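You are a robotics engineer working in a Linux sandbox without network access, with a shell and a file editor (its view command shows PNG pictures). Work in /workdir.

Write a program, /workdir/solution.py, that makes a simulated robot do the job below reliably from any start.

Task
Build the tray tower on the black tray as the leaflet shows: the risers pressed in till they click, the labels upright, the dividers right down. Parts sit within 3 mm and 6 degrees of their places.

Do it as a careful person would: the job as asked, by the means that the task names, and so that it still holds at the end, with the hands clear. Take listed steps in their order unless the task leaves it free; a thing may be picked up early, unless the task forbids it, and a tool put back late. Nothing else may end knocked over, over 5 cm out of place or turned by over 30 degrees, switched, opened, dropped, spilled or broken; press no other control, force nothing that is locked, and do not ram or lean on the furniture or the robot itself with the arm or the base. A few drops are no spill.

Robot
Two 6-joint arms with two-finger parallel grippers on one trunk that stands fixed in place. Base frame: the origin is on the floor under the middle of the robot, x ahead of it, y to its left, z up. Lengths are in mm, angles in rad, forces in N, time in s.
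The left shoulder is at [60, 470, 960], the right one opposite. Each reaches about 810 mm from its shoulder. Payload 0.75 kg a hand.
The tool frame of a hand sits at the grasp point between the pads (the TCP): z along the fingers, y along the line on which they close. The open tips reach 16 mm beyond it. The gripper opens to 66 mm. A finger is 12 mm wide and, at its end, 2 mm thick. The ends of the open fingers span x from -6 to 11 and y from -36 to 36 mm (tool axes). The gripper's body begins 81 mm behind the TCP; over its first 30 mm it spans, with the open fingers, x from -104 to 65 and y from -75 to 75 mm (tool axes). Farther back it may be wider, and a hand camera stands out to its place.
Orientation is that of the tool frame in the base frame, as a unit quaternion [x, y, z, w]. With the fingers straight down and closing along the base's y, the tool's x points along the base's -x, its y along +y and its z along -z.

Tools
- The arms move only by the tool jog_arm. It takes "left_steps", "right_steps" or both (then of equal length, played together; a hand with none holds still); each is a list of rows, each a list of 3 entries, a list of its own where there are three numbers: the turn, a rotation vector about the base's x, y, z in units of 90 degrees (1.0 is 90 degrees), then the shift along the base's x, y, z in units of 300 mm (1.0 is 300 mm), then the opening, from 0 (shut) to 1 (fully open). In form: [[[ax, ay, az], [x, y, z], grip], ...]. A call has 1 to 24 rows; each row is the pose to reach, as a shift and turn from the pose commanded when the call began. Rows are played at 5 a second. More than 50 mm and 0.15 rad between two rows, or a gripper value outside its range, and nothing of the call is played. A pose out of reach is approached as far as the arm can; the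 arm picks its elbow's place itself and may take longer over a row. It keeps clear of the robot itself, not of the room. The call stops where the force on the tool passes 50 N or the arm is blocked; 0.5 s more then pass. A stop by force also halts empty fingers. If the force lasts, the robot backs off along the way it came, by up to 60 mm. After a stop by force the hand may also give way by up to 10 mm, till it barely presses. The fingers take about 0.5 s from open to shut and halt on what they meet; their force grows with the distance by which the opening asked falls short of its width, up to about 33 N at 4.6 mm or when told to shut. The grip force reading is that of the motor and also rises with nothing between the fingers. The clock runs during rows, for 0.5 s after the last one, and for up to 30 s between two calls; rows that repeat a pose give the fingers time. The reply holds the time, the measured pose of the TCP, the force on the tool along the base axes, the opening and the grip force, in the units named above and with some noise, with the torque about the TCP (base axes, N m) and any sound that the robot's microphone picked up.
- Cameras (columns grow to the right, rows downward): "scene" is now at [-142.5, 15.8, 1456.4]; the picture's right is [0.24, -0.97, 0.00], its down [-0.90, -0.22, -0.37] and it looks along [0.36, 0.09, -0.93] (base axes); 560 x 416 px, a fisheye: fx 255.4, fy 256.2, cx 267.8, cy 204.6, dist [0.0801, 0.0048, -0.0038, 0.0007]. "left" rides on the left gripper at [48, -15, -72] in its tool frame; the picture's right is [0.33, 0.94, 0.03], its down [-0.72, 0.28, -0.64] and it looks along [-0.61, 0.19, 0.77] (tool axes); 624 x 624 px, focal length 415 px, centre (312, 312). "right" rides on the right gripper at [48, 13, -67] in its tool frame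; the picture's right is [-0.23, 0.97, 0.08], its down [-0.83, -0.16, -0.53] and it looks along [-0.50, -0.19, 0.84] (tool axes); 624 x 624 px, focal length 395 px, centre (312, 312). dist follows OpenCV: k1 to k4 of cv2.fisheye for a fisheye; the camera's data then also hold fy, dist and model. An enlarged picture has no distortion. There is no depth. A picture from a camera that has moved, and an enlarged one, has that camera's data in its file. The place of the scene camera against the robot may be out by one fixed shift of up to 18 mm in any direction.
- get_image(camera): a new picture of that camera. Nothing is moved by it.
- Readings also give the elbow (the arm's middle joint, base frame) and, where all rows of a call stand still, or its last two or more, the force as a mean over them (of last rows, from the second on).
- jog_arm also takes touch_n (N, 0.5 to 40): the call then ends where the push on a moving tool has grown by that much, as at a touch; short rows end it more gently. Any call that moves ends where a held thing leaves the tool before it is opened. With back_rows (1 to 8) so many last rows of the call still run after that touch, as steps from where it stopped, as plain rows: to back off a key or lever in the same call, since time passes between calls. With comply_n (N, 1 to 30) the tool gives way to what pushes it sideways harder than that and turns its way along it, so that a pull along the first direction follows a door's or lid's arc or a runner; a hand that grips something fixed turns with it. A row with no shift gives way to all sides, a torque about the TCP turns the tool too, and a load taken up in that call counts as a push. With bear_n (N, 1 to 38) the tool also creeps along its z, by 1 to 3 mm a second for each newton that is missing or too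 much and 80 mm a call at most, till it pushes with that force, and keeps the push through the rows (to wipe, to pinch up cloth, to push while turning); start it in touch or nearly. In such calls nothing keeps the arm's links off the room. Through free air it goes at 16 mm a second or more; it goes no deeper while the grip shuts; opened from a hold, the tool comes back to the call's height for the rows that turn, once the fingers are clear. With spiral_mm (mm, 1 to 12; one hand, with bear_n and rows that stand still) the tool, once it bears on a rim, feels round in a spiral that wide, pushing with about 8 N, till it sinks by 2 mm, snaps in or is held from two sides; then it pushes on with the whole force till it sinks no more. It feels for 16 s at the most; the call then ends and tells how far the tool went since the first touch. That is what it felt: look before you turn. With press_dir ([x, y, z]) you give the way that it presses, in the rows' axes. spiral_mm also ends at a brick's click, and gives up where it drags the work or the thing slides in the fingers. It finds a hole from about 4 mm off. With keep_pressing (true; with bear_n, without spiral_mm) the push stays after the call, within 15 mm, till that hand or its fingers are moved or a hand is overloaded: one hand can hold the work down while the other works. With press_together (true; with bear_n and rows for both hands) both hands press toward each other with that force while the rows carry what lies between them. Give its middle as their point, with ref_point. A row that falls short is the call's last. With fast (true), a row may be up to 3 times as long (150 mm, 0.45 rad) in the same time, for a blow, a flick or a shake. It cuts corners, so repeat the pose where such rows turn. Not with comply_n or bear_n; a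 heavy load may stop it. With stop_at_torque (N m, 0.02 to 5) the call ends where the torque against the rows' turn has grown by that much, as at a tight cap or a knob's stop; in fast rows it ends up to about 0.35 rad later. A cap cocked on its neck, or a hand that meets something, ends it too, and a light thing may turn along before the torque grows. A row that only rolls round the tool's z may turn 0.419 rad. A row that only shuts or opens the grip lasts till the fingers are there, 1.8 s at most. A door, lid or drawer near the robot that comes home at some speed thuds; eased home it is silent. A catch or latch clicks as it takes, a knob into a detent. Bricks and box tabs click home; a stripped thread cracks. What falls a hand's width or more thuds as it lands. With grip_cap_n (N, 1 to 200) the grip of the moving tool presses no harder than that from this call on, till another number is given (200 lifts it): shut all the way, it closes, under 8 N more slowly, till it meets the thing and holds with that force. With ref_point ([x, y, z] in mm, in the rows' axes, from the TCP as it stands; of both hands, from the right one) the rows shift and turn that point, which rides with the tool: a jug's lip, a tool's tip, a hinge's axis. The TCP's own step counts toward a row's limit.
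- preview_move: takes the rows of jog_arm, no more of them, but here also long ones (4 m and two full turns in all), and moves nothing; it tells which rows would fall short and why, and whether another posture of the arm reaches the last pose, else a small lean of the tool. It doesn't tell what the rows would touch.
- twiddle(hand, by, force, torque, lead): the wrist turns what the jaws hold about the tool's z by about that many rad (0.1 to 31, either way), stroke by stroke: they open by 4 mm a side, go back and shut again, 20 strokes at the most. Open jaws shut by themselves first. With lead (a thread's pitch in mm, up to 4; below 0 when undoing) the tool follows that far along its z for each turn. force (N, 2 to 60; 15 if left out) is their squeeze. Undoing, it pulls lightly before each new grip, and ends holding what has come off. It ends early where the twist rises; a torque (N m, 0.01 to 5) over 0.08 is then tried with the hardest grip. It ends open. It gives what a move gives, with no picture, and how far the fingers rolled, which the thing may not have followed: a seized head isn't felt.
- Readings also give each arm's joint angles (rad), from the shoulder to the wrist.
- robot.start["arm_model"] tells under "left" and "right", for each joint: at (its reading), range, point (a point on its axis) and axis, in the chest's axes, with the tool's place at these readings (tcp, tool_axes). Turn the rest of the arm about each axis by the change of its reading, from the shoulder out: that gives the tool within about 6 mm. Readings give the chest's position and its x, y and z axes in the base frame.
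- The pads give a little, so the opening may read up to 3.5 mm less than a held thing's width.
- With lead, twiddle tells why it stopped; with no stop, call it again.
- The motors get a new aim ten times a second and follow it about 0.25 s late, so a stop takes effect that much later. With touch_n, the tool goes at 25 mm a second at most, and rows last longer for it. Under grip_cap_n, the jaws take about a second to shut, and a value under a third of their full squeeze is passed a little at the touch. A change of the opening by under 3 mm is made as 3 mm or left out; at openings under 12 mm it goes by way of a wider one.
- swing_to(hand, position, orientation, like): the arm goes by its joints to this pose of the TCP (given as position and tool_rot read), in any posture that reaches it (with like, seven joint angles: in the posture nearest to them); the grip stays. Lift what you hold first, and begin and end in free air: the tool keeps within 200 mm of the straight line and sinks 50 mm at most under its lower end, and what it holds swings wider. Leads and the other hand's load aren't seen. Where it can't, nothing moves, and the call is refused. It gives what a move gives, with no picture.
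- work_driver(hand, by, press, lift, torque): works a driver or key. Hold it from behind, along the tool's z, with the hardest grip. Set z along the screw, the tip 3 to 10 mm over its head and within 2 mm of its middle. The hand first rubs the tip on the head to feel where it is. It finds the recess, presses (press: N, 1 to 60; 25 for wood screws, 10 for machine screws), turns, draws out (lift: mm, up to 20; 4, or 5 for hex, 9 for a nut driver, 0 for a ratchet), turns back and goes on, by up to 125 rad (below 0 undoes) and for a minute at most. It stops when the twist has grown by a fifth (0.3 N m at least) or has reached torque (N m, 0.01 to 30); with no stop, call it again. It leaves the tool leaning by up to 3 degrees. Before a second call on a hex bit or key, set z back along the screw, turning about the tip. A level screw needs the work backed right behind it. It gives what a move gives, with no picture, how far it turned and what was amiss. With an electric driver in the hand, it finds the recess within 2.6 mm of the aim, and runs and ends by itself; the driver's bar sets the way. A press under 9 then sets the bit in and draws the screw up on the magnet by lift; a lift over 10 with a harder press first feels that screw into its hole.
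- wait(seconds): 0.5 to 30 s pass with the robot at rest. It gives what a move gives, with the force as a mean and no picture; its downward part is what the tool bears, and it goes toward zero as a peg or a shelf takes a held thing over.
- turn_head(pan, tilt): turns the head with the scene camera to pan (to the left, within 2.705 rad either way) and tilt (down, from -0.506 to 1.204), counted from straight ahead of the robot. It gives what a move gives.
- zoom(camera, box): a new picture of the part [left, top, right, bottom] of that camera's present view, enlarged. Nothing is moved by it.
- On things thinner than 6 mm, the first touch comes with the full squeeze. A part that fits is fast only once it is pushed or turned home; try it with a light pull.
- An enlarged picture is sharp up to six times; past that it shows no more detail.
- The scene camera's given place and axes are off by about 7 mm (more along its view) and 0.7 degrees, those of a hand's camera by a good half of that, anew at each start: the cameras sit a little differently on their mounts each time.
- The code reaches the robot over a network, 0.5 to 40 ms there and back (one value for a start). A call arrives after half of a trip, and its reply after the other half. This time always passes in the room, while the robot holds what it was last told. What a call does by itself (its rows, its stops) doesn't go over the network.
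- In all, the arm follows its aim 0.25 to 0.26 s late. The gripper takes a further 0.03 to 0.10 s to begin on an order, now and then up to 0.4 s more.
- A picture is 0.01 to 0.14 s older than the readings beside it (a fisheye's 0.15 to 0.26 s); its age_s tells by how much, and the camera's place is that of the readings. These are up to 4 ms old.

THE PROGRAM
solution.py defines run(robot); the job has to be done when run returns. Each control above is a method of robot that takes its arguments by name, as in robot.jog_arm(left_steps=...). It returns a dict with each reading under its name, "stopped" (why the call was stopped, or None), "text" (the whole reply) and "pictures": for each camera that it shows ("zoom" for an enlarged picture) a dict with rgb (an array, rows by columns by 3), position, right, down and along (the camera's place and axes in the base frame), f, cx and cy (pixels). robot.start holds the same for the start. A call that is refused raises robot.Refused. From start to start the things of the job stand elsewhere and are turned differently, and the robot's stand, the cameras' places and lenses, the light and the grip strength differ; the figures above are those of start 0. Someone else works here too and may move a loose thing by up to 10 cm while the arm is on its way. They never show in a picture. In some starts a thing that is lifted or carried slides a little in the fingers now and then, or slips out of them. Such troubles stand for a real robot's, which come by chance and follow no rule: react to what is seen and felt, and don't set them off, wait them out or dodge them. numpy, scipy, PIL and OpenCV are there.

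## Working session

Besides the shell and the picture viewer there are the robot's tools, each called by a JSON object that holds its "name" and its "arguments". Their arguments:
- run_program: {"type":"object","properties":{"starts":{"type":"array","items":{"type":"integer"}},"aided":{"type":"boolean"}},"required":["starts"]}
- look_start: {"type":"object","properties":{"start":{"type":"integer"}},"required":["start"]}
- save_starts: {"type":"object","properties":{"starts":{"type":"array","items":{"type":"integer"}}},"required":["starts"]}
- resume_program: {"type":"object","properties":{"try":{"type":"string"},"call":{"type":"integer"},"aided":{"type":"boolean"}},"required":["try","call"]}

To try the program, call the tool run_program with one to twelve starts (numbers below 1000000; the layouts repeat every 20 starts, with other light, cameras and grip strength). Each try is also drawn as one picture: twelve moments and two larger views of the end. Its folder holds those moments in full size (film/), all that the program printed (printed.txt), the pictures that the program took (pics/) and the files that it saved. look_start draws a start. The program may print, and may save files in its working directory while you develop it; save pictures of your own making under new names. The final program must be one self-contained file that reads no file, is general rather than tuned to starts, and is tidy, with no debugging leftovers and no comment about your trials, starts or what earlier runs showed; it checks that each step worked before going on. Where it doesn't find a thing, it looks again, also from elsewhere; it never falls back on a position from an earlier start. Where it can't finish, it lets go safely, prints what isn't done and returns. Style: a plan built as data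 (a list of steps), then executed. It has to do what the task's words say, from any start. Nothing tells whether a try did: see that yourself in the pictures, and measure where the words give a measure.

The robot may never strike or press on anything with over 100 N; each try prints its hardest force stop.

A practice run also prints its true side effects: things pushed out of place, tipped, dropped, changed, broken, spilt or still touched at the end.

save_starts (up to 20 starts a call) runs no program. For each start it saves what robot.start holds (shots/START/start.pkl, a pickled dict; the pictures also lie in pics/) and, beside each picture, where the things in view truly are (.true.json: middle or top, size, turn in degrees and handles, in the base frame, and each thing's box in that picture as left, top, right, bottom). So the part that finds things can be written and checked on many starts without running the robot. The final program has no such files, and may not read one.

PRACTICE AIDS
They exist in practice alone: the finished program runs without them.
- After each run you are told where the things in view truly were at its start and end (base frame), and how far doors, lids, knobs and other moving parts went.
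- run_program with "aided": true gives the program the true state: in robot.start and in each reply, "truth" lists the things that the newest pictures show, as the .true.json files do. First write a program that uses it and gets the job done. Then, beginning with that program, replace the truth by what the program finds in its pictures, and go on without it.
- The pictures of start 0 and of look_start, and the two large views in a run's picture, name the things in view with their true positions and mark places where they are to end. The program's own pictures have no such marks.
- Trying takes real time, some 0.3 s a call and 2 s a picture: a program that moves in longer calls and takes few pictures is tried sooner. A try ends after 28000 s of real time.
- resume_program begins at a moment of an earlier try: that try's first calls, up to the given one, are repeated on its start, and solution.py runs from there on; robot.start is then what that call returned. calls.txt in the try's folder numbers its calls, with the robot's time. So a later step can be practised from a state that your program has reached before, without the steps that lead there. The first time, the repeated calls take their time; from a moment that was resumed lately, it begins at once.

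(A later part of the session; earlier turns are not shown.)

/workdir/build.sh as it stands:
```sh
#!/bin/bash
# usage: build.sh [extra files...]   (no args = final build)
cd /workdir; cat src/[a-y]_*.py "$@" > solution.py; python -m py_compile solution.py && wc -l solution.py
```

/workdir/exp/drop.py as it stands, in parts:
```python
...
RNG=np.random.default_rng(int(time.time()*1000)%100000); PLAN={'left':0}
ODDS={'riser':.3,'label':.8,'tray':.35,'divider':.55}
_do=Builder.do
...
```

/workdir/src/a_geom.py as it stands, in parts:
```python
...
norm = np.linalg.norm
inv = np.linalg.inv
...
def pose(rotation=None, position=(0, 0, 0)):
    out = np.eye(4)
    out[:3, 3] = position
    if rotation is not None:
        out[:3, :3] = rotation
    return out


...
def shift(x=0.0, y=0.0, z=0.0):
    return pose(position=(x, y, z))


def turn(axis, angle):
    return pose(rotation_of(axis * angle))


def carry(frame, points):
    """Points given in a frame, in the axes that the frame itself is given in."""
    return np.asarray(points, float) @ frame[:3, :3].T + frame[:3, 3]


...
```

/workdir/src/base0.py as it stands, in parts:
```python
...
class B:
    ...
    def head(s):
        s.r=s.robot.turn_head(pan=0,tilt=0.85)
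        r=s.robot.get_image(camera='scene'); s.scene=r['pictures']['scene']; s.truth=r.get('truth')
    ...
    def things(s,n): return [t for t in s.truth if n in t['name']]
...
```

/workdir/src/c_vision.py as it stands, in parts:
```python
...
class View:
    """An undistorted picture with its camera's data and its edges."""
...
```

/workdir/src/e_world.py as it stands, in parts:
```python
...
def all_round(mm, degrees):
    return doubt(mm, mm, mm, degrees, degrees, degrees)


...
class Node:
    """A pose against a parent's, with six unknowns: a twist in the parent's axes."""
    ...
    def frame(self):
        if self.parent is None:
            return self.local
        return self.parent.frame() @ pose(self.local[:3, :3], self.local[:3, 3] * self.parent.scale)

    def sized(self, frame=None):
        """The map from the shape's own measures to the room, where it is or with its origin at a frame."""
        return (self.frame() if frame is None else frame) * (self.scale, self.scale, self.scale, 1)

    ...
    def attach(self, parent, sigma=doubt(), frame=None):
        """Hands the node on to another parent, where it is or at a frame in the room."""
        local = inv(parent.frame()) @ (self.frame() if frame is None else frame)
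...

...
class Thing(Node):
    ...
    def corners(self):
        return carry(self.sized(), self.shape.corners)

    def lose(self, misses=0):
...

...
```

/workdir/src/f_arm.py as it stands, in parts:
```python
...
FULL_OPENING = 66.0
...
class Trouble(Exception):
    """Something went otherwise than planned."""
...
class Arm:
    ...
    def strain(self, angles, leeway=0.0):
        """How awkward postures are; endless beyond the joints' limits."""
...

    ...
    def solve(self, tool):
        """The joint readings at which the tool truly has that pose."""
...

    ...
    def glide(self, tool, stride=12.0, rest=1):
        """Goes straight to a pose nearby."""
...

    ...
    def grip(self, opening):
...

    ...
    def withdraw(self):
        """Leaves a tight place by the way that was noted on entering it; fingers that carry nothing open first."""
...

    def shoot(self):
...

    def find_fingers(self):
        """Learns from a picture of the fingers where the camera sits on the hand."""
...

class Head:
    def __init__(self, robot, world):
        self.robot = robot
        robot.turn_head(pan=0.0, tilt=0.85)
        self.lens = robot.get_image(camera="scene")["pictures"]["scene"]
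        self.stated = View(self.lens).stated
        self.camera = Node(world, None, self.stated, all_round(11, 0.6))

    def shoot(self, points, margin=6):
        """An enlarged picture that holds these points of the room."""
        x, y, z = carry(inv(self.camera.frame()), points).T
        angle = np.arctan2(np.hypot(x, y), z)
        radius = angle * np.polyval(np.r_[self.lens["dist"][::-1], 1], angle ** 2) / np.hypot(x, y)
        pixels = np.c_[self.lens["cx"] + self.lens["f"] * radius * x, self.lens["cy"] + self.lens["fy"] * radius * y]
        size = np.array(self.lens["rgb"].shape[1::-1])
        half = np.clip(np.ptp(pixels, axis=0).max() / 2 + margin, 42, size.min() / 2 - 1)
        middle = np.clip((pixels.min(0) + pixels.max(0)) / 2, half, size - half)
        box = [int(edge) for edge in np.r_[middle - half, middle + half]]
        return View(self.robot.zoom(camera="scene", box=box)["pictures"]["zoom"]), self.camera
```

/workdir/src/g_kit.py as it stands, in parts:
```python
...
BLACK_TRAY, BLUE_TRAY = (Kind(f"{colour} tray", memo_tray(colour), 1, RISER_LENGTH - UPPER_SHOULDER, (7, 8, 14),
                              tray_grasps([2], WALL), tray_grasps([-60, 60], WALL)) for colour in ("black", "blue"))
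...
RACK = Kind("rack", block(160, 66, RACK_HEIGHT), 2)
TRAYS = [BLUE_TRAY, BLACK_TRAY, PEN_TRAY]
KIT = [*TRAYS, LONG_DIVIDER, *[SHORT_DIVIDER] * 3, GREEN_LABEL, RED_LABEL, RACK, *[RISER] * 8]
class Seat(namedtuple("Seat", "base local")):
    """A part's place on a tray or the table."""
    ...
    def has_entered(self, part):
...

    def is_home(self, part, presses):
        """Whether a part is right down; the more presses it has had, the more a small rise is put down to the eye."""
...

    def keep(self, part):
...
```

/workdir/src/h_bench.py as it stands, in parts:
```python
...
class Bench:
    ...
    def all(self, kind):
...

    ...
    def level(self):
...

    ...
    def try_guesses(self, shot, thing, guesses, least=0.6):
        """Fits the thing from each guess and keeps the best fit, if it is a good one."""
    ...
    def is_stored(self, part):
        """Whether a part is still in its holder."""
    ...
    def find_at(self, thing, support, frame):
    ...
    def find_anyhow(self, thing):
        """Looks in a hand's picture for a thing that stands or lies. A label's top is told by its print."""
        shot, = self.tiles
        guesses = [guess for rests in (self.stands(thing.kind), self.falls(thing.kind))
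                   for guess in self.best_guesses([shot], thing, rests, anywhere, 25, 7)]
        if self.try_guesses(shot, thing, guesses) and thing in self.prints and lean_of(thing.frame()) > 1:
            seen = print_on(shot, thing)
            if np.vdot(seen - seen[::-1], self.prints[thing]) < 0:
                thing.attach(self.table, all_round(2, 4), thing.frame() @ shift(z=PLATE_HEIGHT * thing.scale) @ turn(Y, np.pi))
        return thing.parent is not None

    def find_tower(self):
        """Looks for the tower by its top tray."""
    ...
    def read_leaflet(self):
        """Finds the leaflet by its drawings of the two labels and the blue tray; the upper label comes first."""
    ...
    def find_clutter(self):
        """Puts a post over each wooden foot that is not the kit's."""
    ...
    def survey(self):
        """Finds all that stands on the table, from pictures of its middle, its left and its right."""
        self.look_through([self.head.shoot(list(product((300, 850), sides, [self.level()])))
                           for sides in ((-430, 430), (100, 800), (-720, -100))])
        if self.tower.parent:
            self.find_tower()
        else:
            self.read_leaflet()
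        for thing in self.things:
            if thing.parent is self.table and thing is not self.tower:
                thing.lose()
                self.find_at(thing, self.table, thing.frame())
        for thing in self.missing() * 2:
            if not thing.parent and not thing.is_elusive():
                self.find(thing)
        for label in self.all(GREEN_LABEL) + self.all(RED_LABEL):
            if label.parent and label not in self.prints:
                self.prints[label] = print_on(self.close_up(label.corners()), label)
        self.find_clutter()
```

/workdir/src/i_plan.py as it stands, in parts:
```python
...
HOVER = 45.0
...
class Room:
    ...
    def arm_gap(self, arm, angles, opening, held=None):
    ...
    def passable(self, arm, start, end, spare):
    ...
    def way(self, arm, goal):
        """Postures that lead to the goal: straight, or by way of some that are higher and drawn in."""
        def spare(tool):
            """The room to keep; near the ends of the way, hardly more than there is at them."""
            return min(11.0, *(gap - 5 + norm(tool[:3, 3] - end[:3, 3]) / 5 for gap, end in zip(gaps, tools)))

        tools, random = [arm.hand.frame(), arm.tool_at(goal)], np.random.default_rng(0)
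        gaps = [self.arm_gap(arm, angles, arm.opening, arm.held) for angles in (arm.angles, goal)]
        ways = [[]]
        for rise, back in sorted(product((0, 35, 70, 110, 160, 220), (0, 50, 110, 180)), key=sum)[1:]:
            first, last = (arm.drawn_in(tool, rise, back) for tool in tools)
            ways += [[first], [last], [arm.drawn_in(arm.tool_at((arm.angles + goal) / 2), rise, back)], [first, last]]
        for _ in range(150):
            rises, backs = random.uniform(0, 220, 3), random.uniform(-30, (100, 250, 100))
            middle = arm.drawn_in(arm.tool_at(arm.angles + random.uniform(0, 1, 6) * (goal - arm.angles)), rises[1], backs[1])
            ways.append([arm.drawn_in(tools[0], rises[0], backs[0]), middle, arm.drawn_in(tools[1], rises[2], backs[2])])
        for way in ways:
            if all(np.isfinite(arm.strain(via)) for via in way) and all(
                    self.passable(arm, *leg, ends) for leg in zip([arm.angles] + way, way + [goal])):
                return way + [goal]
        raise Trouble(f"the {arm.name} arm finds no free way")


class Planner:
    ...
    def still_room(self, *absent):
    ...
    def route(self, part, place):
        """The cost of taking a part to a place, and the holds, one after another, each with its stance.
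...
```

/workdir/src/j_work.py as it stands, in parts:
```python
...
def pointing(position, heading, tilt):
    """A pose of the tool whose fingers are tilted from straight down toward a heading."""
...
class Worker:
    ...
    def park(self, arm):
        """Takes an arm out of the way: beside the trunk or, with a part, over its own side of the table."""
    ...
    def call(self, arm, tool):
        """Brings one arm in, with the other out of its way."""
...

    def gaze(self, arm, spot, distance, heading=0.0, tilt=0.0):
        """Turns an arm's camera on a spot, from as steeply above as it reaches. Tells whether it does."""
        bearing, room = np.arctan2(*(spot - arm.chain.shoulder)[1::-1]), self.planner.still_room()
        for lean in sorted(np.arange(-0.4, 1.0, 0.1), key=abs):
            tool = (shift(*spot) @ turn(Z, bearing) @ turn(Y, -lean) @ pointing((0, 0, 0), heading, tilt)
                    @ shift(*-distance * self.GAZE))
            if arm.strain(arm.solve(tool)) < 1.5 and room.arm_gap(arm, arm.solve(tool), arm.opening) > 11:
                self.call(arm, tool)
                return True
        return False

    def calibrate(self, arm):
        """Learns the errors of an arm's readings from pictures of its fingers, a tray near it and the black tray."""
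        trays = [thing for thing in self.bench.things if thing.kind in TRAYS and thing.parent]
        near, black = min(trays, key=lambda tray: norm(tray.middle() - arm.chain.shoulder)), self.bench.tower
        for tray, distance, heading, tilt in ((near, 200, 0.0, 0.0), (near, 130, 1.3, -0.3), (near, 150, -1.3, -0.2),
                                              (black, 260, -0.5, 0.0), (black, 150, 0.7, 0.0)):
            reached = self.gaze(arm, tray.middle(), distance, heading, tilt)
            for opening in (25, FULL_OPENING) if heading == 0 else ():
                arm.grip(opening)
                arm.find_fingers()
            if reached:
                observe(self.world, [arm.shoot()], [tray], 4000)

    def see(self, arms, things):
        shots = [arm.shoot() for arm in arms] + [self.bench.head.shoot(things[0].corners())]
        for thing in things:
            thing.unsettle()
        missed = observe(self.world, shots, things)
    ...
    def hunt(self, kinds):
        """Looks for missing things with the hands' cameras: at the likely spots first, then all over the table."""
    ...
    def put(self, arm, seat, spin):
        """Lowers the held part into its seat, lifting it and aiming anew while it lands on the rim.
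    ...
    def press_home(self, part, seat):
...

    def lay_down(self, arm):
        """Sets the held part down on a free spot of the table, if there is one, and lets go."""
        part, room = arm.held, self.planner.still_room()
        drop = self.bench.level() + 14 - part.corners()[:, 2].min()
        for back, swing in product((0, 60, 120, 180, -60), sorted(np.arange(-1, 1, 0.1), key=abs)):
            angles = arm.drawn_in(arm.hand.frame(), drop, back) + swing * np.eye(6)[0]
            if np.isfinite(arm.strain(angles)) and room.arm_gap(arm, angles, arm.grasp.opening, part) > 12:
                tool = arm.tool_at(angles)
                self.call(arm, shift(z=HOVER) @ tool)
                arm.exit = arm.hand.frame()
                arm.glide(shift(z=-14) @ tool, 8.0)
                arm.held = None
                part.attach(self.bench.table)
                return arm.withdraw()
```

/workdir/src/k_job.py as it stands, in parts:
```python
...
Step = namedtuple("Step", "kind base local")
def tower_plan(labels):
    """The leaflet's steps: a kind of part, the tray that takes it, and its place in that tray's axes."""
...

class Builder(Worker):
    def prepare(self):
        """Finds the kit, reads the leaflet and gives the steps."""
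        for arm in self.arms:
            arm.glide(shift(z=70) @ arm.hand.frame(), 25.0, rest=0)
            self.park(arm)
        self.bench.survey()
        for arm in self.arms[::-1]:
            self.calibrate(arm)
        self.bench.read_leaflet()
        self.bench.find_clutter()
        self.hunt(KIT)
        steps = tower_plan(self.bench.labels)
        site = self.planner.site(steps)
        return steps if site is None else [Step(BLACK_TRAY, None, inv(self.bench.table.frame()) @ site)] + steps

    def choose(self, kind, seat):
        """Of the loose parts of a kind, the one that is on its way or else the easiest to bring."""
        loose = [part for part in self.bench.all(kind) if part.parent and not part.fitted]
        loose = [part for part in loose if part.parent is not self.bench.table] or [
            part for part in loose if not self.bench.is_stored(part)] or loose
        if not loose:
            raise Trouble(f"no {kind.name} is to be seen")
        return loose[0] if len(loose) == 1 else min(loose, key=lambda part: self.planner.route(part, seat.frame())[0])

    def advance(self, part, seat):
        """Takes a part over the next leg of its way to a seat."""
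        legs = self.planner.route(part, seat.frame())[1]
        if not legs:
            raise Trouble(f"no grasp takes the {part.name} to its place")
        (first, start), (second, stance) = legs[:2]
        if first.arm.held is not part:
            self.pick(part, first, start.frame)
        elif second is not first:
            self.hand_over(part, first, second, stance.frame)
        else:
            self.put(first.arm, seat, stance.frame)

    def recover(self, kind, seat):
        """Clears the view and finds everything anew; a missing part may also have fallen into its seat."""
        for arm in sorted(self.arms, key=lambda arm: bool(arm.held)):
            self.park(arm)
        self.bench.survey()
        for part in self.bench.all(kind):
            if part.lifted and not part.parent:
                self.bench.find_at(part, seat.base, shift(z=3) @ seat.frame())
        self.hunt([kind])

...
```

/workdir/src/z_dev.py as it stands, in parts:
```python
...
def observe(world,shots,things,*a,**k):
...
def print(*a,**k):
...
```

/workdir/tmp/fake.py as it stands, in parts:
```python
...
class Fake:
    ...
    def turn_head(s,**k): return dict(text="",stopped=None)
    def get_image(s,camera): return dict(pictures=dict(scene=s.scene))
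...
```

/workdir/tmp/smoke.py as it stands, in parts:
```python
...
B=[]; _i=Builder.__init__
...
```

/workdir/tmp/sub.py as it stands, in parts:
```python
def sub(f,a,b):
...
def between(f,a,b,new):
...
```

```bash
cd /workdir && cat src/z_dev.py exp/drop.py tmp/smoke.py tmp/dr.py tmp/st.py tmp/lg.sh tmp/pr.sh tmp/bld.py; du -sh runs; df -h /workdir | tail -1
```

```text
# ======================= DEV =======================
import pickle, time, os, traceback
np.set_printoptions(precision=2,suppress=True,linewidth=220)
LOG=open('log.txt','w')
def log(*a): print(*a,file=LOG,flush=True)
class Spy:
    def __init__(s,r): s.r=r; s.start=r.start; s.Refused=r.Refused; s.truth=r.start.get('truth'); s.n=0; s.t=0
    def __getattr__(s,k):
        def f(**a):
            s.n+=1; o=getattr(s.r,k)(**a)
            if o.get('pictures') and o.get('truth'): s.truth=o['truth']
            s.t=o.get('time_s',s.t)
            if k not in('zoom','get_image'):
                extra=[l for l in o['text'].split('\n') if not l.startswith(('left_','right_','chest','head ','time','left joints','right joints','stops so far'))]
                if o['stopped'] or any('played' not in l or 'ound' in l for l in extra): log('   !',s.n,s.t,k,o['stopped'],extra)
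            return o
        return f
def overlay(s,k=1.5,gam=0.7,text=''):
    im=np.uint8(255*(s.view.rgb[:,:,::-1]/255.)**gam); k=k*624/im.shape[0]
    im=cv2.resize(im,None,fx=k,fy=k,interpolation=cv2.INTER_CUBIC)
    for p,f,o in zip(s.pixels,s.found,s.outline):
        cv2.circle(im,tuple(np.int32(((p+.5)*k-.5)*16)),14,((0,255,0) if o else (0,255,255)) if f else (0,0,255),-1,cv2.LINE_AA,4)
    cv2.putText(im,text,(4,20),0,0.7,(255,0,255),2)
    return im
NL=[0]
def dump(world,shots,tag,things=()):
    NL[0]+=1; name=f'L{NL[0]:03d}_{tag}'; N=world.nodes
    st=[{k:(N.index(v) if isinstance(v,Node) else v) for k,v in vars(n).items() if k not in('world','shape','chain','kind') and not (isinstance(v,(list,tuple)) and any(isinstance(u,Node) for u in v))}|{'cls':type(n).__name__,'sid':SID(n.shape),'solids':[c for c,_ in n.shape.solids] if n.shape and n.shape.material=='' else None} for n in N]
    sh=[dict(png=cv2.imencode('.png',v.rgb)[1],f=v.focal,centre=v.centre,stated=v.stated,cam=N.index(c)) for v,c in shots]
    pickle.dump(dict(scale=world.scale,cov=np.float32(world.covariance),nodes=st,shots=sh,things=[N.index(t) for t in things],truth=SPY[0].truth),open(name+'.pkl','wb'))
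    return name
def SID(s): return None if s is None else (s.material,len(s.solids),tuple(s.low.round(0)),tuple(s.high.round(0)),len(s.edges))
SPY=[None]
_init=Look.__init__; LAST=[]
def _look(self,world,shots,things,*a,**k): _init(self,world,shots,things,*a,**k); LAST.append(self); del LAST[:-12]
Look.__init__=_look
_observe=observe
def observe(world,shots,things,*a,**k):
    name=dump(world,shots,things[0].name.replace(' ','_'),things); t=time.time(); LAST.clear()
    ok=_observe(world,shots,things,*a,**k); l=[l for l in LAST if l.things is things][-1]
    txt=' '.join(f'{t.name[:3]}:{l.tally(t)[0]:.0f}/{l.tally(t)[1]:.2f}' for t in things)
    log('  ',name[:4],SPY[0].n,f'|x|={norm(LAST[0].fit.x):.1f}',txt,'WIDE'*(l is not LAST[1]),'FAILED' if ok else '',f'{time.time()-t:.1f}s')
    if l.fit.sights: cv2.imwrite(f'{name}.jpg',np.hstack([cv2.resize(overlay(s,1.25,text=name+' '+txt),(780,780)) for s in l.fit.sights]))
    return ok

MOV=[]
_send=Arm.send
def _s(self,aims,**k):
    q0,a0=self.angles.copy(),self.aim.copy(); _send(self,aims,**k)
    MOV.append(dict(n=SPY[0].n,h=self.name,q0=q0,a0=a0,a1=aims[-1],q1=self.angles.copy(),rows=len(aims),F=self.read('force'),M=self.read('moment'),qr=self.read('joint angles')[Chain.MOVING]*self.chain.signs))
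Arm.send=_s

_find=Bench.find
def _f(s,t):
    t0=time.time(); ok=_find(s,t); log('    find',t.name,ok,t.middle().round(),f'lean {lean_of(t.frame())/DEG:.0f} {time.time()-t0:.1f}s'); return ok
Bench.find=_f
_ff=Bench.find_anyhow
def _f2(s,t):
    t0=time.time(); name=dump(s.world,s.tiles,'hunt',[t]); ok=_ff(s,t); log('    fallen',name[:4],t.name,ok,*([t.middle().round(),tru(t)] if ok else []),f'{time.time()-t0:.1f}s'); return ok
Bench.find_anyhow=_f2
_ld=Bench.leads
def _l2(s,t,r,n):
    if n!=3: return _ld(s,t,r,n)
    t0=time.time(); name=dump(s.world,s.tiles,'leads',[t]); o=_ld(s,t,r,n); log('    leads',name[:4],t.name,*np.round(o),f'{time.time()-t0:.1f}s'); return o
Bench.leads=_l2
def tru(t):
    T=SPY[0].truth
    if not T or not isinstance(t,Thing): return ''
    key={'black tray':'tray','blue tray':'tray','pen tray':'pen'}.get(t.name,t.name.split()[-1]); c=[u for u in T if key in u['name']]
    if not c: return ''
    u=min(c,key=lambda u:norm(u['centre']-t.middle()))
    return f"[{t.name} true {np.array(u['centre'])} yaw {u['yaw']} tilt {u['tilt']} est-true {(t.middle()-u['centre']).round(1)} lean {lean_of(t.frame())/DEG:.1f}]"
def gs(h):
    R=h.grasp.rotation; return f"{h.arm.name[0]}{np.arctan2(R[0,2],-R[2,2])/DEG:.0f}{'f' if R[1,1]<0 else ''}@{h.grasp.point.round()}"
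def desc(a):
    return a.name if isinstance(a,(Thing,Arm,Kind)) else gs(a) if isinstance(a,Hold) else a.kind.name+str(a.local[:3,3]) if isinstance(a,Step) else ''
def trace(cls,name,after=None):
    f=getattr(cls,name)
    def g(self,*a,**k):
        if not after: log('=' if name=='do' else '>',SPY[0].n,SPY[0].t,f'r{time.time()-T0:.0f}',name,*filter(None,map(desc,a)))
        try: return f(self,*a,**k)
        finally:
            if after: after(self,*a)
    setattr(cls,name,g)
T0=time.time()
for n in('pick','hand_over','put','push_in','press_home','calibrate','hunt','lay_down'): trace(Worker,n)
for n in('do','recover'): trace(Builder,n)
trace(Worker,'see',lambda s,arms,things:log('     ',tru(things[0])))
trace(Arm,'grip',lambda a,o:log('    grip',o,'w',a.read('grip_width'),a.read('gripper_force')))
trace(Arm,'bear',lambda a,T,st,F:log('    bear',SPY[0].n,f'{F:.0f}N','off',(carry(a.hand.frame(),PINCH)-carry(PT[0],PINCH)).round(1),'F',a.read('force'),'CLICK'*a.clicked))
PT=[None]; _press=Arm.press
def _p(s,T,*a,**k): PT[0]=T; return _press(s,T,*a,**k)
Arm.press=_p
trace(Seat,'has_entered',lambda s,p:log('    misfit',s.misfit(p,(0,0,0)).round(1),'rise',round(s.rise(p),1),'lean',round(lean_of(p.frame())/DEG,1)))
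_print=print
def print(*a,**k):
    _print(*a,**k)
    if not k:
        log('PRINT',SPY[0].n,*a)
        if SPY[0].truth: pickle.dump(SPY[0].truth,open(f'truth{SPY[0].n}.pkl','wb'))
_run=run
def run(robot):
    SPY[0]=Spy(robot)
    try: _run(SPY[0])
    except Exception: log(traceback.format_exc()); _print(traceback.format_exc()[-90:])
    pickle.dump(MOV,open('moves.pkl','wb'))
    _print('calls',SPY[0].n,'real',round(time.time()-T0))

# ---- dev: drop parts on purpose
RNG=np.random.default_rng(int(time.time()*1000)%100000); PLAN={'left':0}
ODDS={'riser':.3,'label':.8,'tray':.35,'divider':.55}
_do=Builder.do
def _d(s,step):
    PLAN['left']=int(RNG.random()<ODDS[step.kind.name.split()[-1]] and step.kind is not BLACK_TRAY); PLAN['n']=0
    try: ok=_do(s,step)
    except KeyboardInterrupt: ok=False
    if not ok:
        print('GAVE UP',step.kind.name); s.finish()
        for p in s.bench.all(step.kind):
            if p.lifted and not p.fitted: s.bench.things.remove(p)
    return ok or step.kind not in TRAYS
Builder.do=_d
_rec=Builder.recover
def _r(s,*a):
    PLAN['n']+=1
    if PLAN['n']>3: raise KeyboardInterrupt
    return _rec(s,*a)
Builder.recover=_r
_send2=Arm.send
def _s2(self,aims):
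    if self.held and PLAN['left'] and self.exit is None and norm(self.tool_at(aims[-1])[:3,3]-self.hand.frame()[:3,3])>80:
        PLAN['left']=0; k=int(RNG.integers(2,max(3,int(len(aims)*.7)))); part=self.held
        _send2(self,aims[:k]); self.held=None; self.grip(self.grasp.width+8); self.grip(0); self.held=part
        log('DROP',part.name,part.middle().round())
        self.check_hold(); aims=aims[k:]
    _send2(self,aims)
Arm.send=_s2
_print2=_print
def _print(*a,**k):
    if k or str(a[0]).startswith(('GAVE','calls')) or 'Error' in str(a[0]): _print2(*a,**k)
"""offline flow test of solution.py: ideal arms, no hand pictures"""
import sys,os,pickle,traceback; sys.path.insert(0,'/workdir/tmp')
from fake import Fake
os.makedirs('/tmp/smoke'+sys.argv[1],exist_ok=True); os.chdir('/tmp/smoke'+sys.argv[1])
src=open('/workdir/solution.py').read(); i=src.find('# ======================= DEV'); i=len(src) if i<0 else i
exec(compile(src[:i],'/workdir/solution.py','exec'))
observe=lambda *a,**k: []
Arm.find_fingers=lambda s: True
Arm.shoot=lambda s: B[0].bench.tiles[0]
exec(compile('\n'*src[:i].count('\n')+src[i:],'/workdir/solution.py','exec')); observe=lambda *a,**k: []
B=[]; _i=Builder.__init__
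def init(s,r): B.append(s); _i(s,r)
Builder.__init__=init
_see=Worker.see
def see(s,arms,things):
    sh=s.bench.head.shoot; s.bench.head.shoot=lambda p: s.bench.tiles[0]
    try: _see(s,arms,things)
    finally: s.bench.head.shoot=sh
Worker.see=see
class Sim(Fake):
    def __init__(s,n):
        super().__init__(n); s.state={k:v for k,v in s.start.items() if k not in('pictures',)}; s.jogs=0
        s.T={h:pose(Rotation.from_quat(s.start[h+'_tool_rot']).as_matrix(),s.start[h+'_position']) for h in('left','right')}; s.q={}
    def jog_arm(s,**k):
        s.jogs+=1; (key,rows),=[(a,b) for a,b in k.items() if a.endswith('steps')]; h=key[:-6]; arm=B[0].arms[h=='right']; last=np.zeros((2,3))
        for r in rows:
            d=np.array(r[:2])-last; last=np.array(r[:2]); assert norm(d[1])*300<50.01 and 0<=r[2]<=1
        s.T[h]=nudged(s.T[h],np.r_[last[1]*300,last[0]*np.pi/2]); c=arm.chain.inverse(s.T[h]); s.q[h]=np.clip(s.q.get(h,arm.angles),c-Arm.STICTION,c+Arm.STICTION); T=arm.chain.forward(s.q[h])[0]
        f=sys._getframe(); text=''
        while f:
            if f.f_code.co_name=='push_in' and f.f_locals['part'].kind is RISER: text='heard: snap'
            f=f.f_back
        s.state=dict(s.state,stopped=None,text=text,**{h+'_position':T[:3,3],h+'_tool_rot':Rotation.from_matrix(T[:3,:3]).as_quat(),h+'_grip_width':rows[-1][2]*66 or arm.grasp.width*(not any(x.name=='_s2' and x.line.startswith('_send2(self,aims[:k]') for x in traceback.extract_stack()) or bool(arm.held))})
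        return s.state
r=Sim(int(sys.argv[1])); run(r); print('jogs',r.jogs,file=sys.stderr)
"""per-drop summary"""
import sys,re,glob
AB={'slipped':'slip','not where':'lost','no grasp':'nograsp','to be seen':'unseen','missed':'missed','free way':'noway','stopped':'STOP','does not go':'noentry','GAVE':'GAVEUP','refused':'REFUSED','no hand':'nopress'}
def num(s): return ','.join(str(round(float(x))) for x in s.split())
for d in sorted(glob.glob(f'/workdir/runs/{sys.argv[1]}*')):
    out=[]
    for i,l in enumerate(open(d+'/log.txt'),1):
        if l.startswith('=') or not out: out.append([f"{i}:"+(re.search(r'do (\w+)',l)[1][:3] if out else 'prep')])
        o=out[-1]
        if l.startswith('DROP'): o.append('DROP '+num(re.search(r'\[(.*)\]',l)[1]))
        elif l.startswith('PRINT'): o+=[v for k,v in AB.items() if k in l]
        elif ' fallen ' in l:
            if 'True' in l:
                m=re.search(r'est-true \[(.*?)\]',l); o.append(l.split()[1]+'@'+num(re.search(r'True \[(.*?)\]',l)[1])+(' d'+num(m[1]) if m else ''))
            elif o[-1].endswith('.'): o[-1]+='.'
            else: o.append(l.split()[1]+'.')
        elif len(o)>1 and l.startswith('>'): o+={'pick':'P','hand_over':'H','put':'U'}.get(l.split()[4],'')
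    print(d.split('start')[1])
    for o in out:
        if len(o)>1: print('  ',' '.join(o))
"""compact per-step stats: P pick H handover U put (u retry) h press_home, click force, ! trouble, W wide"""
import sys,re,glob
for d in sorted(glob.glob(f'/workdir/runs/{sys.argv[1]}*')):
    out=[]; cur=None; prev=''; input_=False
    for l in open(d+'/log.txt'):
        if l.startswith('='): out.append(re.search(r'do (\w+)',l)[1][:3]+':')
        elif not out: continue
        elif l.startswith('>'):
            w=l.split()[4]; out[-1]+={'pick':'','hand_over':'H','put':'','press_home':'h','lay_down':'L'}.get(w,''); input_=w=='put'; k=0
        elif 'misfit' in l:
            rise=float(l.split('rise')[1].split()[0])
            if input_:
                k+=1; out[-1]+='u'*(k>1)
            else: out[-1]+=f'({rise})'
        elif 'CLICK' in l: out[-1]+='c'+re.search(r'(\d+)N',l)[1]
        elif l.startswith('PRINT') and 'built' not in l: out[-1]+='!'
    print(d.split('start')[1],' '.join(out).replace('ris:','r'))
#!/bin/bash
# lg.sh run from to : compact log
sed -n "$2,$3p" /workdir/runs/$1/log.txt | sed -E 's/ +/ /g; s/\[ /[/g; s/ \]/]/g; s/\. / /g; s/\.\]/]/g; s/ [0-9.]+s$//; s/^ \[[a-z ]+ true/ T/; s/ bear [0-9]+/ b/; s/ off / /; s/est-true/d/' | awk '/^ (b|T|grip|misfit) /{printf "%s;", $0; next} {printf "\n%s", $0}' | sed -E 's/ F \[[-0-9.]+ [-0-9.]+ ([-0-9.]+)\]/ F\1/g'
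#!/bin/bash
# pr.sh run k before after : log round the k-th PRINT
n=$(grep -n "^PRINT" /workdir/runs/$1/log.txt | sed -n "$2p" | cut -d: -f1); /workdir/tmp/lg.sh $1 $((n>$3?n-$3:1)) $((n+${4:-0})); echo
from fake import *
def gs(h):
    R=h.grasp.rotation; return f"{h.arm.name[0]}{np.arctan2(R[0,2],-R[2,2])/DEG:.0f}{'f' if R[1,1]<0 else ''}@{h.grasp.point.round()}"
def builder_from(f):
    """a Builder in the state of an L-dump"""
    D=pickle.load(open(f,'rb')); B=Builder(Fake(1)); w=B.world; N=w.nodes; w.scale=D['scale']; w.covariance=np.float64(D['cov'])
    for n,s in zip(N,D['nodes']):
        s=dict(s); sid=s.pop('sid'); s.pop('cls'); sol=s.pop('solids',None); vars(n).update(s)
        for k in('parent','last_support'):
            if s.get(k) is not None: setattr(n,k,N[s[k]])
        if isinstance(n,Thing): n.shape=shape_for(sid,n.name)
        if n is B.bench.leaflet and sid: n.shape=leaflet(sid[2][1]/-417)
        if n is B.bench.clutter and sol:
            n.shape=Shape('')
            for c in sol: n.shape.solid(c)
            n.shape.finish()
    for a in B.arms:
        for t in B.bench.things:
            if t.parent is a.hand: a.held=t; a.grasp=t.kind.grasps[0]; a.opening=0
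    shots=[]
    for s in D['shots']:
        T=s['stated']; shots.append((View(dict(rgb=cv2.imdecode(s['png'],1),f=s['f'],cx=s['centre'][0]+.5,cy=s['centre'][1]+.5,right=T[:3,0],down=T[:3,1],along=T[:3,2],position=T[:3,3])),N[s['cam']]))
    B.truth=D['truth']; B.shots=shots; B.seen=[N[i] for i in D['things']]
    return B
def L(run,k): return builder_from(glob.glob(f'/workdir/runs/{run}/L{k:03d}*.pkl')[0])
def feas(B,p,frame,room):
    out={}
    for arm in B.arms:
        for h in p.kind.grasps:
            if np.isfinite(room.stance(Hold(arm,h),p,frame,p.kind.turns).cost):
                R=h.rotation; out.setdefault(f"{arm.name[0]}{'f' if R[1,1]<0 else ''}@{h.point[2] if p.kind is RISER else h.point[0]+h.point[1]:.0f}",[]).append(round(np.arctan2(R[0,2],-R[2,2])/DEG))
    return ' '.join(f'{k}:{min(v)}-{max(v)}({len(v)})' for k,v in out.items())
7.4G	runs
/dev/vda        252G  9.4G   72G  12% /
```

```bash
cd /workdir && cat tmp/sub.py && cat tmp/fake.py | head -70 && cat tmp/t34.py
```

```text
def sub(f,a,b):
    f='/workdir/'+f; s=open(f).read(); assert a in s,(f,a); open(f,'w').write(s.replace(a,b,1))
def between(f,a,b,new):
    f='/workdir/'+f; s=open(f).read(); i=s.index(a); j=s.index(b,i) if b else len(s); open(f,'w').write(s[:i]+new+s[j:])
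from dev import *
class Fake:
    class Refused(Exception): pass
    def __init__(s,n):
        s.start=pickle.load(open(f'/workdir/shots/{n}/start.pkl','rb')); d=f'/workdir/data/ov{n}'
        s.scene=loadpic(d+'/pics/004_scene.png'); s.Z=sorted([loadpic(f) for f in glob.glob(d+'/pics/*_zoom.png')],key=lambda z:z['f']); s.truth=json.load(open(d+'/truth.json')); s.n=0
    def turn_head(s,**k): return dict(text="",stopped=None)
    def get_image(s,camera): return dict(pictures=dict(scene=s.scene))
    def zoom(s,camera,box):
        s.n+=1; L=s.scene; K=np.array([[L['f'],0,L['cx']],[0,L['fy'],L['cy']],[0,0,1.]]); D=np.array(L['dist']); l,t,r,b=box
        P=cv2.fisheye.undistortPoints(np.float64([[[l,t],[r,t],[l,b],[r,b],[(l+r)/2,t],[(l+r)/2,b],[l,(t+b)/2],[r,(t+b)/2]]]),K,D)[0]
        f=560/np.ptp(P,axis=0).max(); c=280-f*(P.min(0)+P.max(0))/2
        K2=K.copy(); K2[:2,2]-=.5
        im=cv2.fisheye.undistortImage(L['rgb'],K2,D,Knew=np.array([[f,0,c[0]-.5],[0,f,c[1]-.5],[0,0,1]]),new_size=(560,560))
        for z in s.Z:
            k=f/z['f']; M=np.array([[k,0,c[0]-.5-k*(z['cx']-.5)],[0,k,c[1]-.5-k*(z['cy']-.5)]]); src=cv2.GaussianBlur(z['rgb'],(0,0),.35/k) if k<.7 else z['rgb']
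            m=cv2.warpAffine(np.ones(src.shape[:2],np.float32),M,(560,560))>.99; im[m]=cv2.warpAffine(src,M,(560,560),flags=cv2.INTER_CUBIC,borderMode=cv2.BORDER_REPLICATE)[m]
        return dict(pictures=dict(zoom=dict(L,rgb=im,f=f,cx=c[0],cy=c[1])))
"""find_anyhow on hunt dumps"""
from bld import *
_m=Bench.merit; C=[]
def m(s,look,shot):
    v=_m(s,look,shot); t=look.things[0]; C.append((v,t.middle(),lean_of(t.frame())/DEG,look.fit.seen)); return v
Bench.merit=m
for f in sorted(sum([glob.glob(f'/workdir/runs/{r}/L*hunt.pkl') for r in sys.argv[2:]],[])):
    B=builder_from(f); t=B.seen[0]; b=B.bench
    if sys.argv[1] not in t.name: continue
    b.colour=np.array([130.,130,130]); b.look_through(B.shots); C.clear(); t0=time.time(); ok=b.find_anyhow(t)
    T=[u for u in B.truth if t.name.split()[-1] in u['name'] and 'holder' not in u['name'] and all(norm(u['centre']-o.middle())>16 for o in b.things if o.parent and o is not t and o.name.split()[-1]==t.name.split()[-1]) and B.shots[0][0].inside(pixels_of(B.shots[0],u['centre']))]
    tr=lambda c: any(norm(c[1]-u['centre'])<22 for u in T)
    d=lambda c: f'{c[0]:.2f}/{c[2]:.0f}d/{c[3]:.0f}' if c else '-'
    print(f.split('start')[1][:7].replace('/L',':'),[u['tilt'] for u in T],'T',d(max(filter(tr,C),key=lambda c:c[0],default=None)),'F',d(max([c for c in C if not tr(c)],key=lambda c:c[0],default=None)),f'{time.time()-t0:.0f}s',end=' | ',flush=True)
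```

```bash
cd /workdir && cat > tmp/ed1.py <<'EOF'
from sub import *
sub('src/i_plan.py','self.passable(arm, *leg, ends)','self.passable(arm, *leg, spare)')
between('src/f_arm.py','class Head:','    def shoot(self, points','''class Head:
    POSES = [(0.0, 0.85), (0.15, 0.72), (-0.15, 0.95)]      # pan and tilt

    def __init__(self, robot, world):
        self.robot, self.camera, self.lens = robot, Node(world, None, pose()), None

    def face(self, pan, tilt):
        self.robot.turn_head(pan=pan, tilt=tilt)
        self.lens = self.robot.get_image(camera="scene")["pictures"]["scene"]
        self.camera.put(None, View(self.lens).stated, all_round(11, 0.6))

''')
sub('src/h_bench.py','''        if self.tower.parent:
            self.find_tower()
        else:
            self.read_leaflet()
''','''        if not self.labels:
            self.read_leaflet()
        if self.tower.parent:
            self.find_tower()
''')
sub('src/h_bench.py','if self.try_guesses(shot, thing, guesses) and thing in self.prints','if self.try_guesses(shot, thing, guesses, 0.65) and thing in self.prints')
between('src/j_work.py','    def gaze(','    def see(','''    def gaze(self, arm, spot, distance, heading=0.0, tilt=0.0):
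        """Turns an arm's camera on a spot, from as steeply above as it reaches. Tells whether it does."""
        bearing, room = np.arctan2(*(spot - arm.chain.shoulder)[1::-1]), self.planner.still_room()
        with suppress(Trouble):
            for lean in sorted(np.arange(-0.4, 1.0, 0.1), key=abs):
                tool = (shift(*spot) @ turn(Z, bearing) @ turn(Y, -lean) @ pointing((0, 0, 0), heading, tilt)
                        @ shift(*-distance * self.GAZE))
                if arm.strain(arm.solve(tool)) < 1.5 and room.arm_gap(arm, arm.solve(tool), arm.opening) > 11:
                    self.call(arm, tool)
                    return True
        return False

    def calibrate(self, arm):
        """Learns the errors of an arm's readings from pictures of its fingers, a tray near it and the middle one."""
        trays = [thing for thing in self.bench.things if thing.kind in TRAYS and thing.parent]
        if not trays:
            raise Trouble("no tray is to be seen")
        near, middle = (min(trays, key=lambda tray: abs(tray.middle()[1] - y)) for y in (arm.chain.shoulder[1], 0))
        for tray, distance, heading, tilt in ((near, 200, 0.0, 0.0), (near, 130, 1.3, -0.3), (near, 150, -1.3, -0.2),
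                                              (middle, 260, -0.5, 0.0), (middle, 150, 0.7, 0.0)):
            reached = self.gaze(arm, tray.middle(), distance, heading, tilt)
            for opening in (25, FULL_OPENING) if heading == 0 else ():
                arm.grip(opening)
                arm.find_fingers()
            if reached:
                observe(self.world, [arm.shoot()], [tray], 4000)

''')
between('src/j_work.py','    def lay_down(',None,'''    def lay_down(self, arm):
        """Sets the held part down on the nearest free spot of the table, as it is held or with the fingers down."""
        part, room, present = arm.held, self.planner.still_room(), arm.hand.frame()
        spots = sorted(product(range(250, 700, 40), range(-700, 701, 40)), key=lambda spot: norm(spot - present[:2, 3]))
        attitudes = [pose(present[:3, :3])] + [pointing((0, 0, 0), heading, 0) for heading in (0, 1.5, -1.5)]
        for attitude, spot in product(attitudes, spots):
            height = self.bench.level() - carry(part.sized(attitude @ part.local), part.shape.corners)[:, 2].min()
            angles = arm.solve(shift(*spot, height + 14) @ attitude)
            if arm.strain(angles) < 1.5 and room.arm_gap(arm, angles, arm.grasp.opening, part) > 8:
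                self.call(arm, shift(*spot, height + HOVER) @ attitude)
                arm.exit = arm.hand.frame()
                arm.glide(shift(*spot, height + 2) @ attitude, 8.0)
                arm.held = None
                part.attach(self.bench.table)
                return arm.withdraw()
        raise Trouble(f"there is no room to lay the {part.name} down")
''')
between('src/k_job.py','class Builder(','    def advance(','''class Builder(Worker):
    def __init__(self, robot):
        super().__init__(robot)
        self.done = {}

    def prepare(self):
        """Finds the kit, reads the leaflet and gives the steps."""
        bench = self.bench
        for arm in self.arms:
            arm.glide(shift(z=70) @ arm.hand.frame(), 25.0, rest=0)
            self.park(arm)
        for pan, tilt in Head.POSES:
            bench.head.face(pan, tilt)
            bench.survey()
            if bench.labels and bench.tower.parent:
                break
        for arm in self.arms[::-1]:
            self.calibrate(arm)
        bench.read_leaflet()
        bench.find_clutter()
        self.hunt(KIT)
        if not bench.labels or not bench.tower.parent:
            raise Trouble(f"the {'black tray' if bench.labels else 'leaflet'} is not to be seen")
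        steps = tower_plan(bench.labels)
        site = self.planner.site(steps)
        return steps if site is None else [Step(BLACK_TRAY, None, inv(bench.table.frame()) @ site)] + steps

    def choose(self, kind, seat):
        """Of the loose parts of a kind the one that is on its way, else one out of its holder, else the easiest."""
        loose = [part for part in self.bench.all(kind) if part.parent and not part.fitted]
        on_way = [part for part in loose if part.parent is not self.bench.table]
        parts = on_way or [part for part in loose if not self.bench.is_stored(part)] or loose
        if not parts:
            raise Trouble(f"no {kind.name} is to be seen")
        return parts[0] if len(parts) == 1 else min(parts, key=lambda part: self.planner.route(part, seat.frame())[0])

''')
between('src/k_job.py','    def recover(',None,'''    def look_around(self):
        for arm in sorted(self.arms, key=lambda arm: bool(arm.held)):
            self.park(arm)
        self.bench.survey()

    def recover(self, kind, seat):
        """Finds everything anew; a missing part may also have fallen into its seat."""
        self.look_around()
        for part in self.bench.all(kind):
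            if part.lifted and not part.parent:
                self.bench.find_at(part, seat.base, shift(z=3) @ seat.frame())
        self.hunt([kind])

    def fit(self, kind, seat):
        """Works till a part is seen to sit in its seat, and a riser is heard to click."""
        presses = 0
        while True:
            part = self.choose(kind, seat)
            if part.parent is not seat.base or not seat.has_entered(part):
                self.advance(part, seat)
            elif seat.is_home(part, presses):
                seat.keep(part)
                return part
            elif presses < 4:
                presses += 1
                self.press_home(part, seat)
            else:
                raise Trouble(f"the {part.name} does not go right down")

    def do(self, step):
        seat = Seat(self.bench.all(step.base)[0] if step.base else self.bench.table, step.local)
        for troubles in range(8):
            try:
                if troubles:
                    self.recover(step.kind, seat)
                self.done[self.fit(step.kind, seat)] = step
                return
            except Trouble as trouble:
                print(f"Looking again, as {trouble}.")
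        raise Trouble(f"the {step.kind.name} could not be fitted")

    def inspect(self):
        """The steps whose label or divider a last look, with the hands clear, does not show in its place."""
        self.look_around()
        strays = [part for part in self.done if part.kind.dip
                  and observe(self.world, [self.bench.head.shoot(part.corners())], [part])]
        for part in strays:
            part.fitted = False
            part.lose(2)
        return [self.done[part] for part in strays]

    def finish(self):
        for arm in sorted(self.arms, key=lambda arm: bool(arm.held)):
            with suppress(Trouble):
                arm.withdraw()
                if arm.held:
                    self.lay_down(arm)
                self.park(arm)


def run(robot):
    builder = Builder(robot)
    try:
        for plan in (builder.prepare, builder.inspect):
            for step in plan():
                builder.do(step)
    except Trouble as trouble:
        print(f"Giving up, as {trouble}.")
    builder.finish()
    undone = [part.name for part in builder.bench.things if not part.fitted and part.kind not in (BLACK_TRAY, RACK)]
    print(f"Not fitted: {', '.join(undone)}." if undone else "The tower is built.")
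''')
between('exp/drop.py','_do=Builder.do','_rec=','''_do=Builder.do
def _d(s,step):
    PLAN['left']=int(RNG.random()<ODDS[step.kind.name.split()[-1]] and step.kind is not BLACK_TRAY); PLAN['n']=0
    try: return _do(s,step)
    except (KeyboardInterrupt,Trouble): pass
    print('GAVE UP',step.kind.name); s.finish()
    for p in s.bench.all(step.kind):
        if p.lifted and not p.fitted: s.bench.things.remove(p)
    if step.kind in TRAYS: raise Trouble('tray')
Builder.do=_d
''')
sub('tmp/bld.py','B=Builder(Fake(1));','B=Builder(Fake(1)); B.bench.head.face(0,.85);')
EOF
cd tmp && python ed1.py && cd .. && ./build.sh src/z_dev.py && export OMP_NUM_THREADS=1 OPENBLAS_NUM_THREADS=1 && (time python tmp/smoke.py 1 2>&1 | tail -5) & (sleep 3; cd /workdir; export OMP_NUM_THREADS=1 OPENBLAS_NUM_THREADS=1; python tmp/smoke.py 12 2>&1 | tail -5); wait
```

```text
2284 solution.py
jogs 302
The tower is built.
calls 327 real 38
Looking again, as no grasp takes the riser to its place.
Looking again, as no grasp takes the riser to its place.
Looking again, as no riser is to be seen.
The tower is built.
calls 477 real 364
real	0m38.549s
user	0m38.041s
sys	0m0.361s
```

```bash
cd /workdir && grep -E "^(=|>|PRINT)|find " /tmp/smoke12/log.txt | head -70 | cut -c1-110
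```

```text
    find blue tray True [470. 220. 771.] lean 0 2.5s
    find black tray True [490. -28. 771.] lean 0 6.1s
    find pen tray True [ 469. -277.  767.] lean 0 6.0s
    find long divider True [ 515. -467.  771.] lean 0 1.2s
    find short divider True [ 514. -490.  771.] lean 0 0.6s
    find short divider True [ 517. -441.  771.] lean 0 0.4s
    find short divider True [ 512. -513.  771.] lean 0 0.4s
    find green label True [392. 416. 772.] lean 0 0.6s
    find red label True [432. 410. 772.] lean 0 0.4s
    find rack True [630. 405. 765.] lean 0 1.0s
    find riser True [570. 385. 797.] lean 0 0.0s
    find riser True [569. 423. 797.] lean 0 0.0s
    find riser True [611. 385. 797.] lean 0 0.0s
    find riser True [610. 424. 797.] lean 0 0.0s
    find riser True [652. 386. 798.] lean 0 0.0s
    find riser True [651. 425. 798.] lean 0 0.0s
    find riser True [692. 387. 798.] lean 0 0.0s
    find riser False [ 0.  0. 38.] lean 0 0.2s
    find riser False [ 0.  0. 38.] lean 0 0.2s
> 16 0.0 r21 calibrate right
> 23 0.0 r21 calibrate left
> 32 0.0 r22 hunt
= 42 0.0 r59 do green label[-120.5    0.     3. ]
> 42 0.0 r59 pick green label l10@[ 0.  0. 23.]
> 47 0.0 r59 put left
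> 55 0.0 r59 push_in left green label
= 60 0.0 r59 do riser[ 85.1  -94.55  22.  ]
PRINT 60 Looking again, as no grasp takes the riser to its place.
> 60 0.0 r59 recover riser
> 72 0.0 r62 hunt
PRINT 72 Looking again, as no grasp takes the riser to its place.
> 72 0.0 r62 recover riser
    find riser False [ 826. -280.  790.] lean 3 0.2s
    find riser False [ 826. -280.  790.] lean 3 0.2s
> 82 0.0 r65 hunt
PRINT 113 Looking again, as no grasp takes the riser to its place.
> 113 0.0 r170 recover riser
    find riser False [ 803. -274.  798.] lean 2 0.2s
    find riser False [ 803. -274.  798.] lean 2 0.2s
> 125 0.0 r173 hunt
> 176 0.0 r343 pick riser l14@[ 0.  0. 57.]
> 182 0.0 r343 hand_over riser l14@[ 0.  0. 57.] r56f@[ 0.  0. 28.]
> 190 0.0 r344 put right
> 197 0.0 r344 push_in right riser
= 201 0.0 r344 do riser[85.1  94.55 22.  ]
> 201 0.0 r344 pick riser l28@[ 0.  0. 57.]
> 209 0.0 r345 put left
> 214 0.0 r345 push_in left riser
= 218 0.0 r345 do riser[-85.1  -94.55  22.  ]
> 218 0.0 r345 pick riser l35@[ 0.  0. 57.]
> 223 0.0 r345 put left
> 229 0.0 r346 push_in left riser
= 233 0.0 r346 do riser[-85.1   94.55  22.  ]
> 233 0.0 r346 pick riser l0f@[ 0.  0. 57.]
> 238 0.0 r346 put left
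> 243 0.0 r346 push_in left riser
= 247 0.0 r346 do blue tray[ 0.   0.  86.4]
> 247 0.0 r346 pick blue tray l10@[ 2. 87. 13.]
> 252 0.0 r346 put left
> 257 0.0 r347 push_in left blue tray
= 263 0.0 r347 do red label[-120.5    0.     3. ]
> 263 0.0 r347 pick red label l10@[ 0.  0. 23.]
> 268 0.0 r347 put left
> 277 0.0 r347 push_in left red label
= 282 0.0 r347 do riser[ 85.1  -94.55  22.  ]
> 282 0.0 r348 pick riser l70@[ 0.  0. 57.]
> 288 0.0 r348 put left
> 294 0.0 r349 push_in left riser
= 298 0.0 r349 do riser[85.1  94.55 22.  ]
> 298 0.0 r349 pick riser l35@[ 0.  0. 57.]
```

```bash
cd /workdir && cat > tmp/ed2.py <<'EOF'
from sub import *
between('src/k_job.py','    def choose(','    def advance(','''    def choose(self, kind, seat):
        """Of the loose parts of a kind the one that is on its way, else one out of its holder, else the easiest."""
        parts = [part for part in self.bench.all(kind) if part.parent and not part.fitted]
        parts = [part for part in parts if part.parent is not self.bench.table] or parts
        if not parts:
            raise Trouble(f"no {kind.name} is to be seen")
        if len(parts) == 1:
            return parts[0]
        return min(parts, key=lambda part: self.planner.route(part, seat.frame())[0] + 10 * self.bench.is_stored(part))

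''')
EOF
cd tmp && python ed2.py && cd .. && ./build.sh src/z_dev.py && export OMP_NUM_THREADS=1 OPENBLAS_NUM_THREADS=1 && python tmp/smoke.py 3 2>&1 | tail -3
```

```text
2285 solution.py
jogs 312
The tower is built.
calls 335 real 43
```

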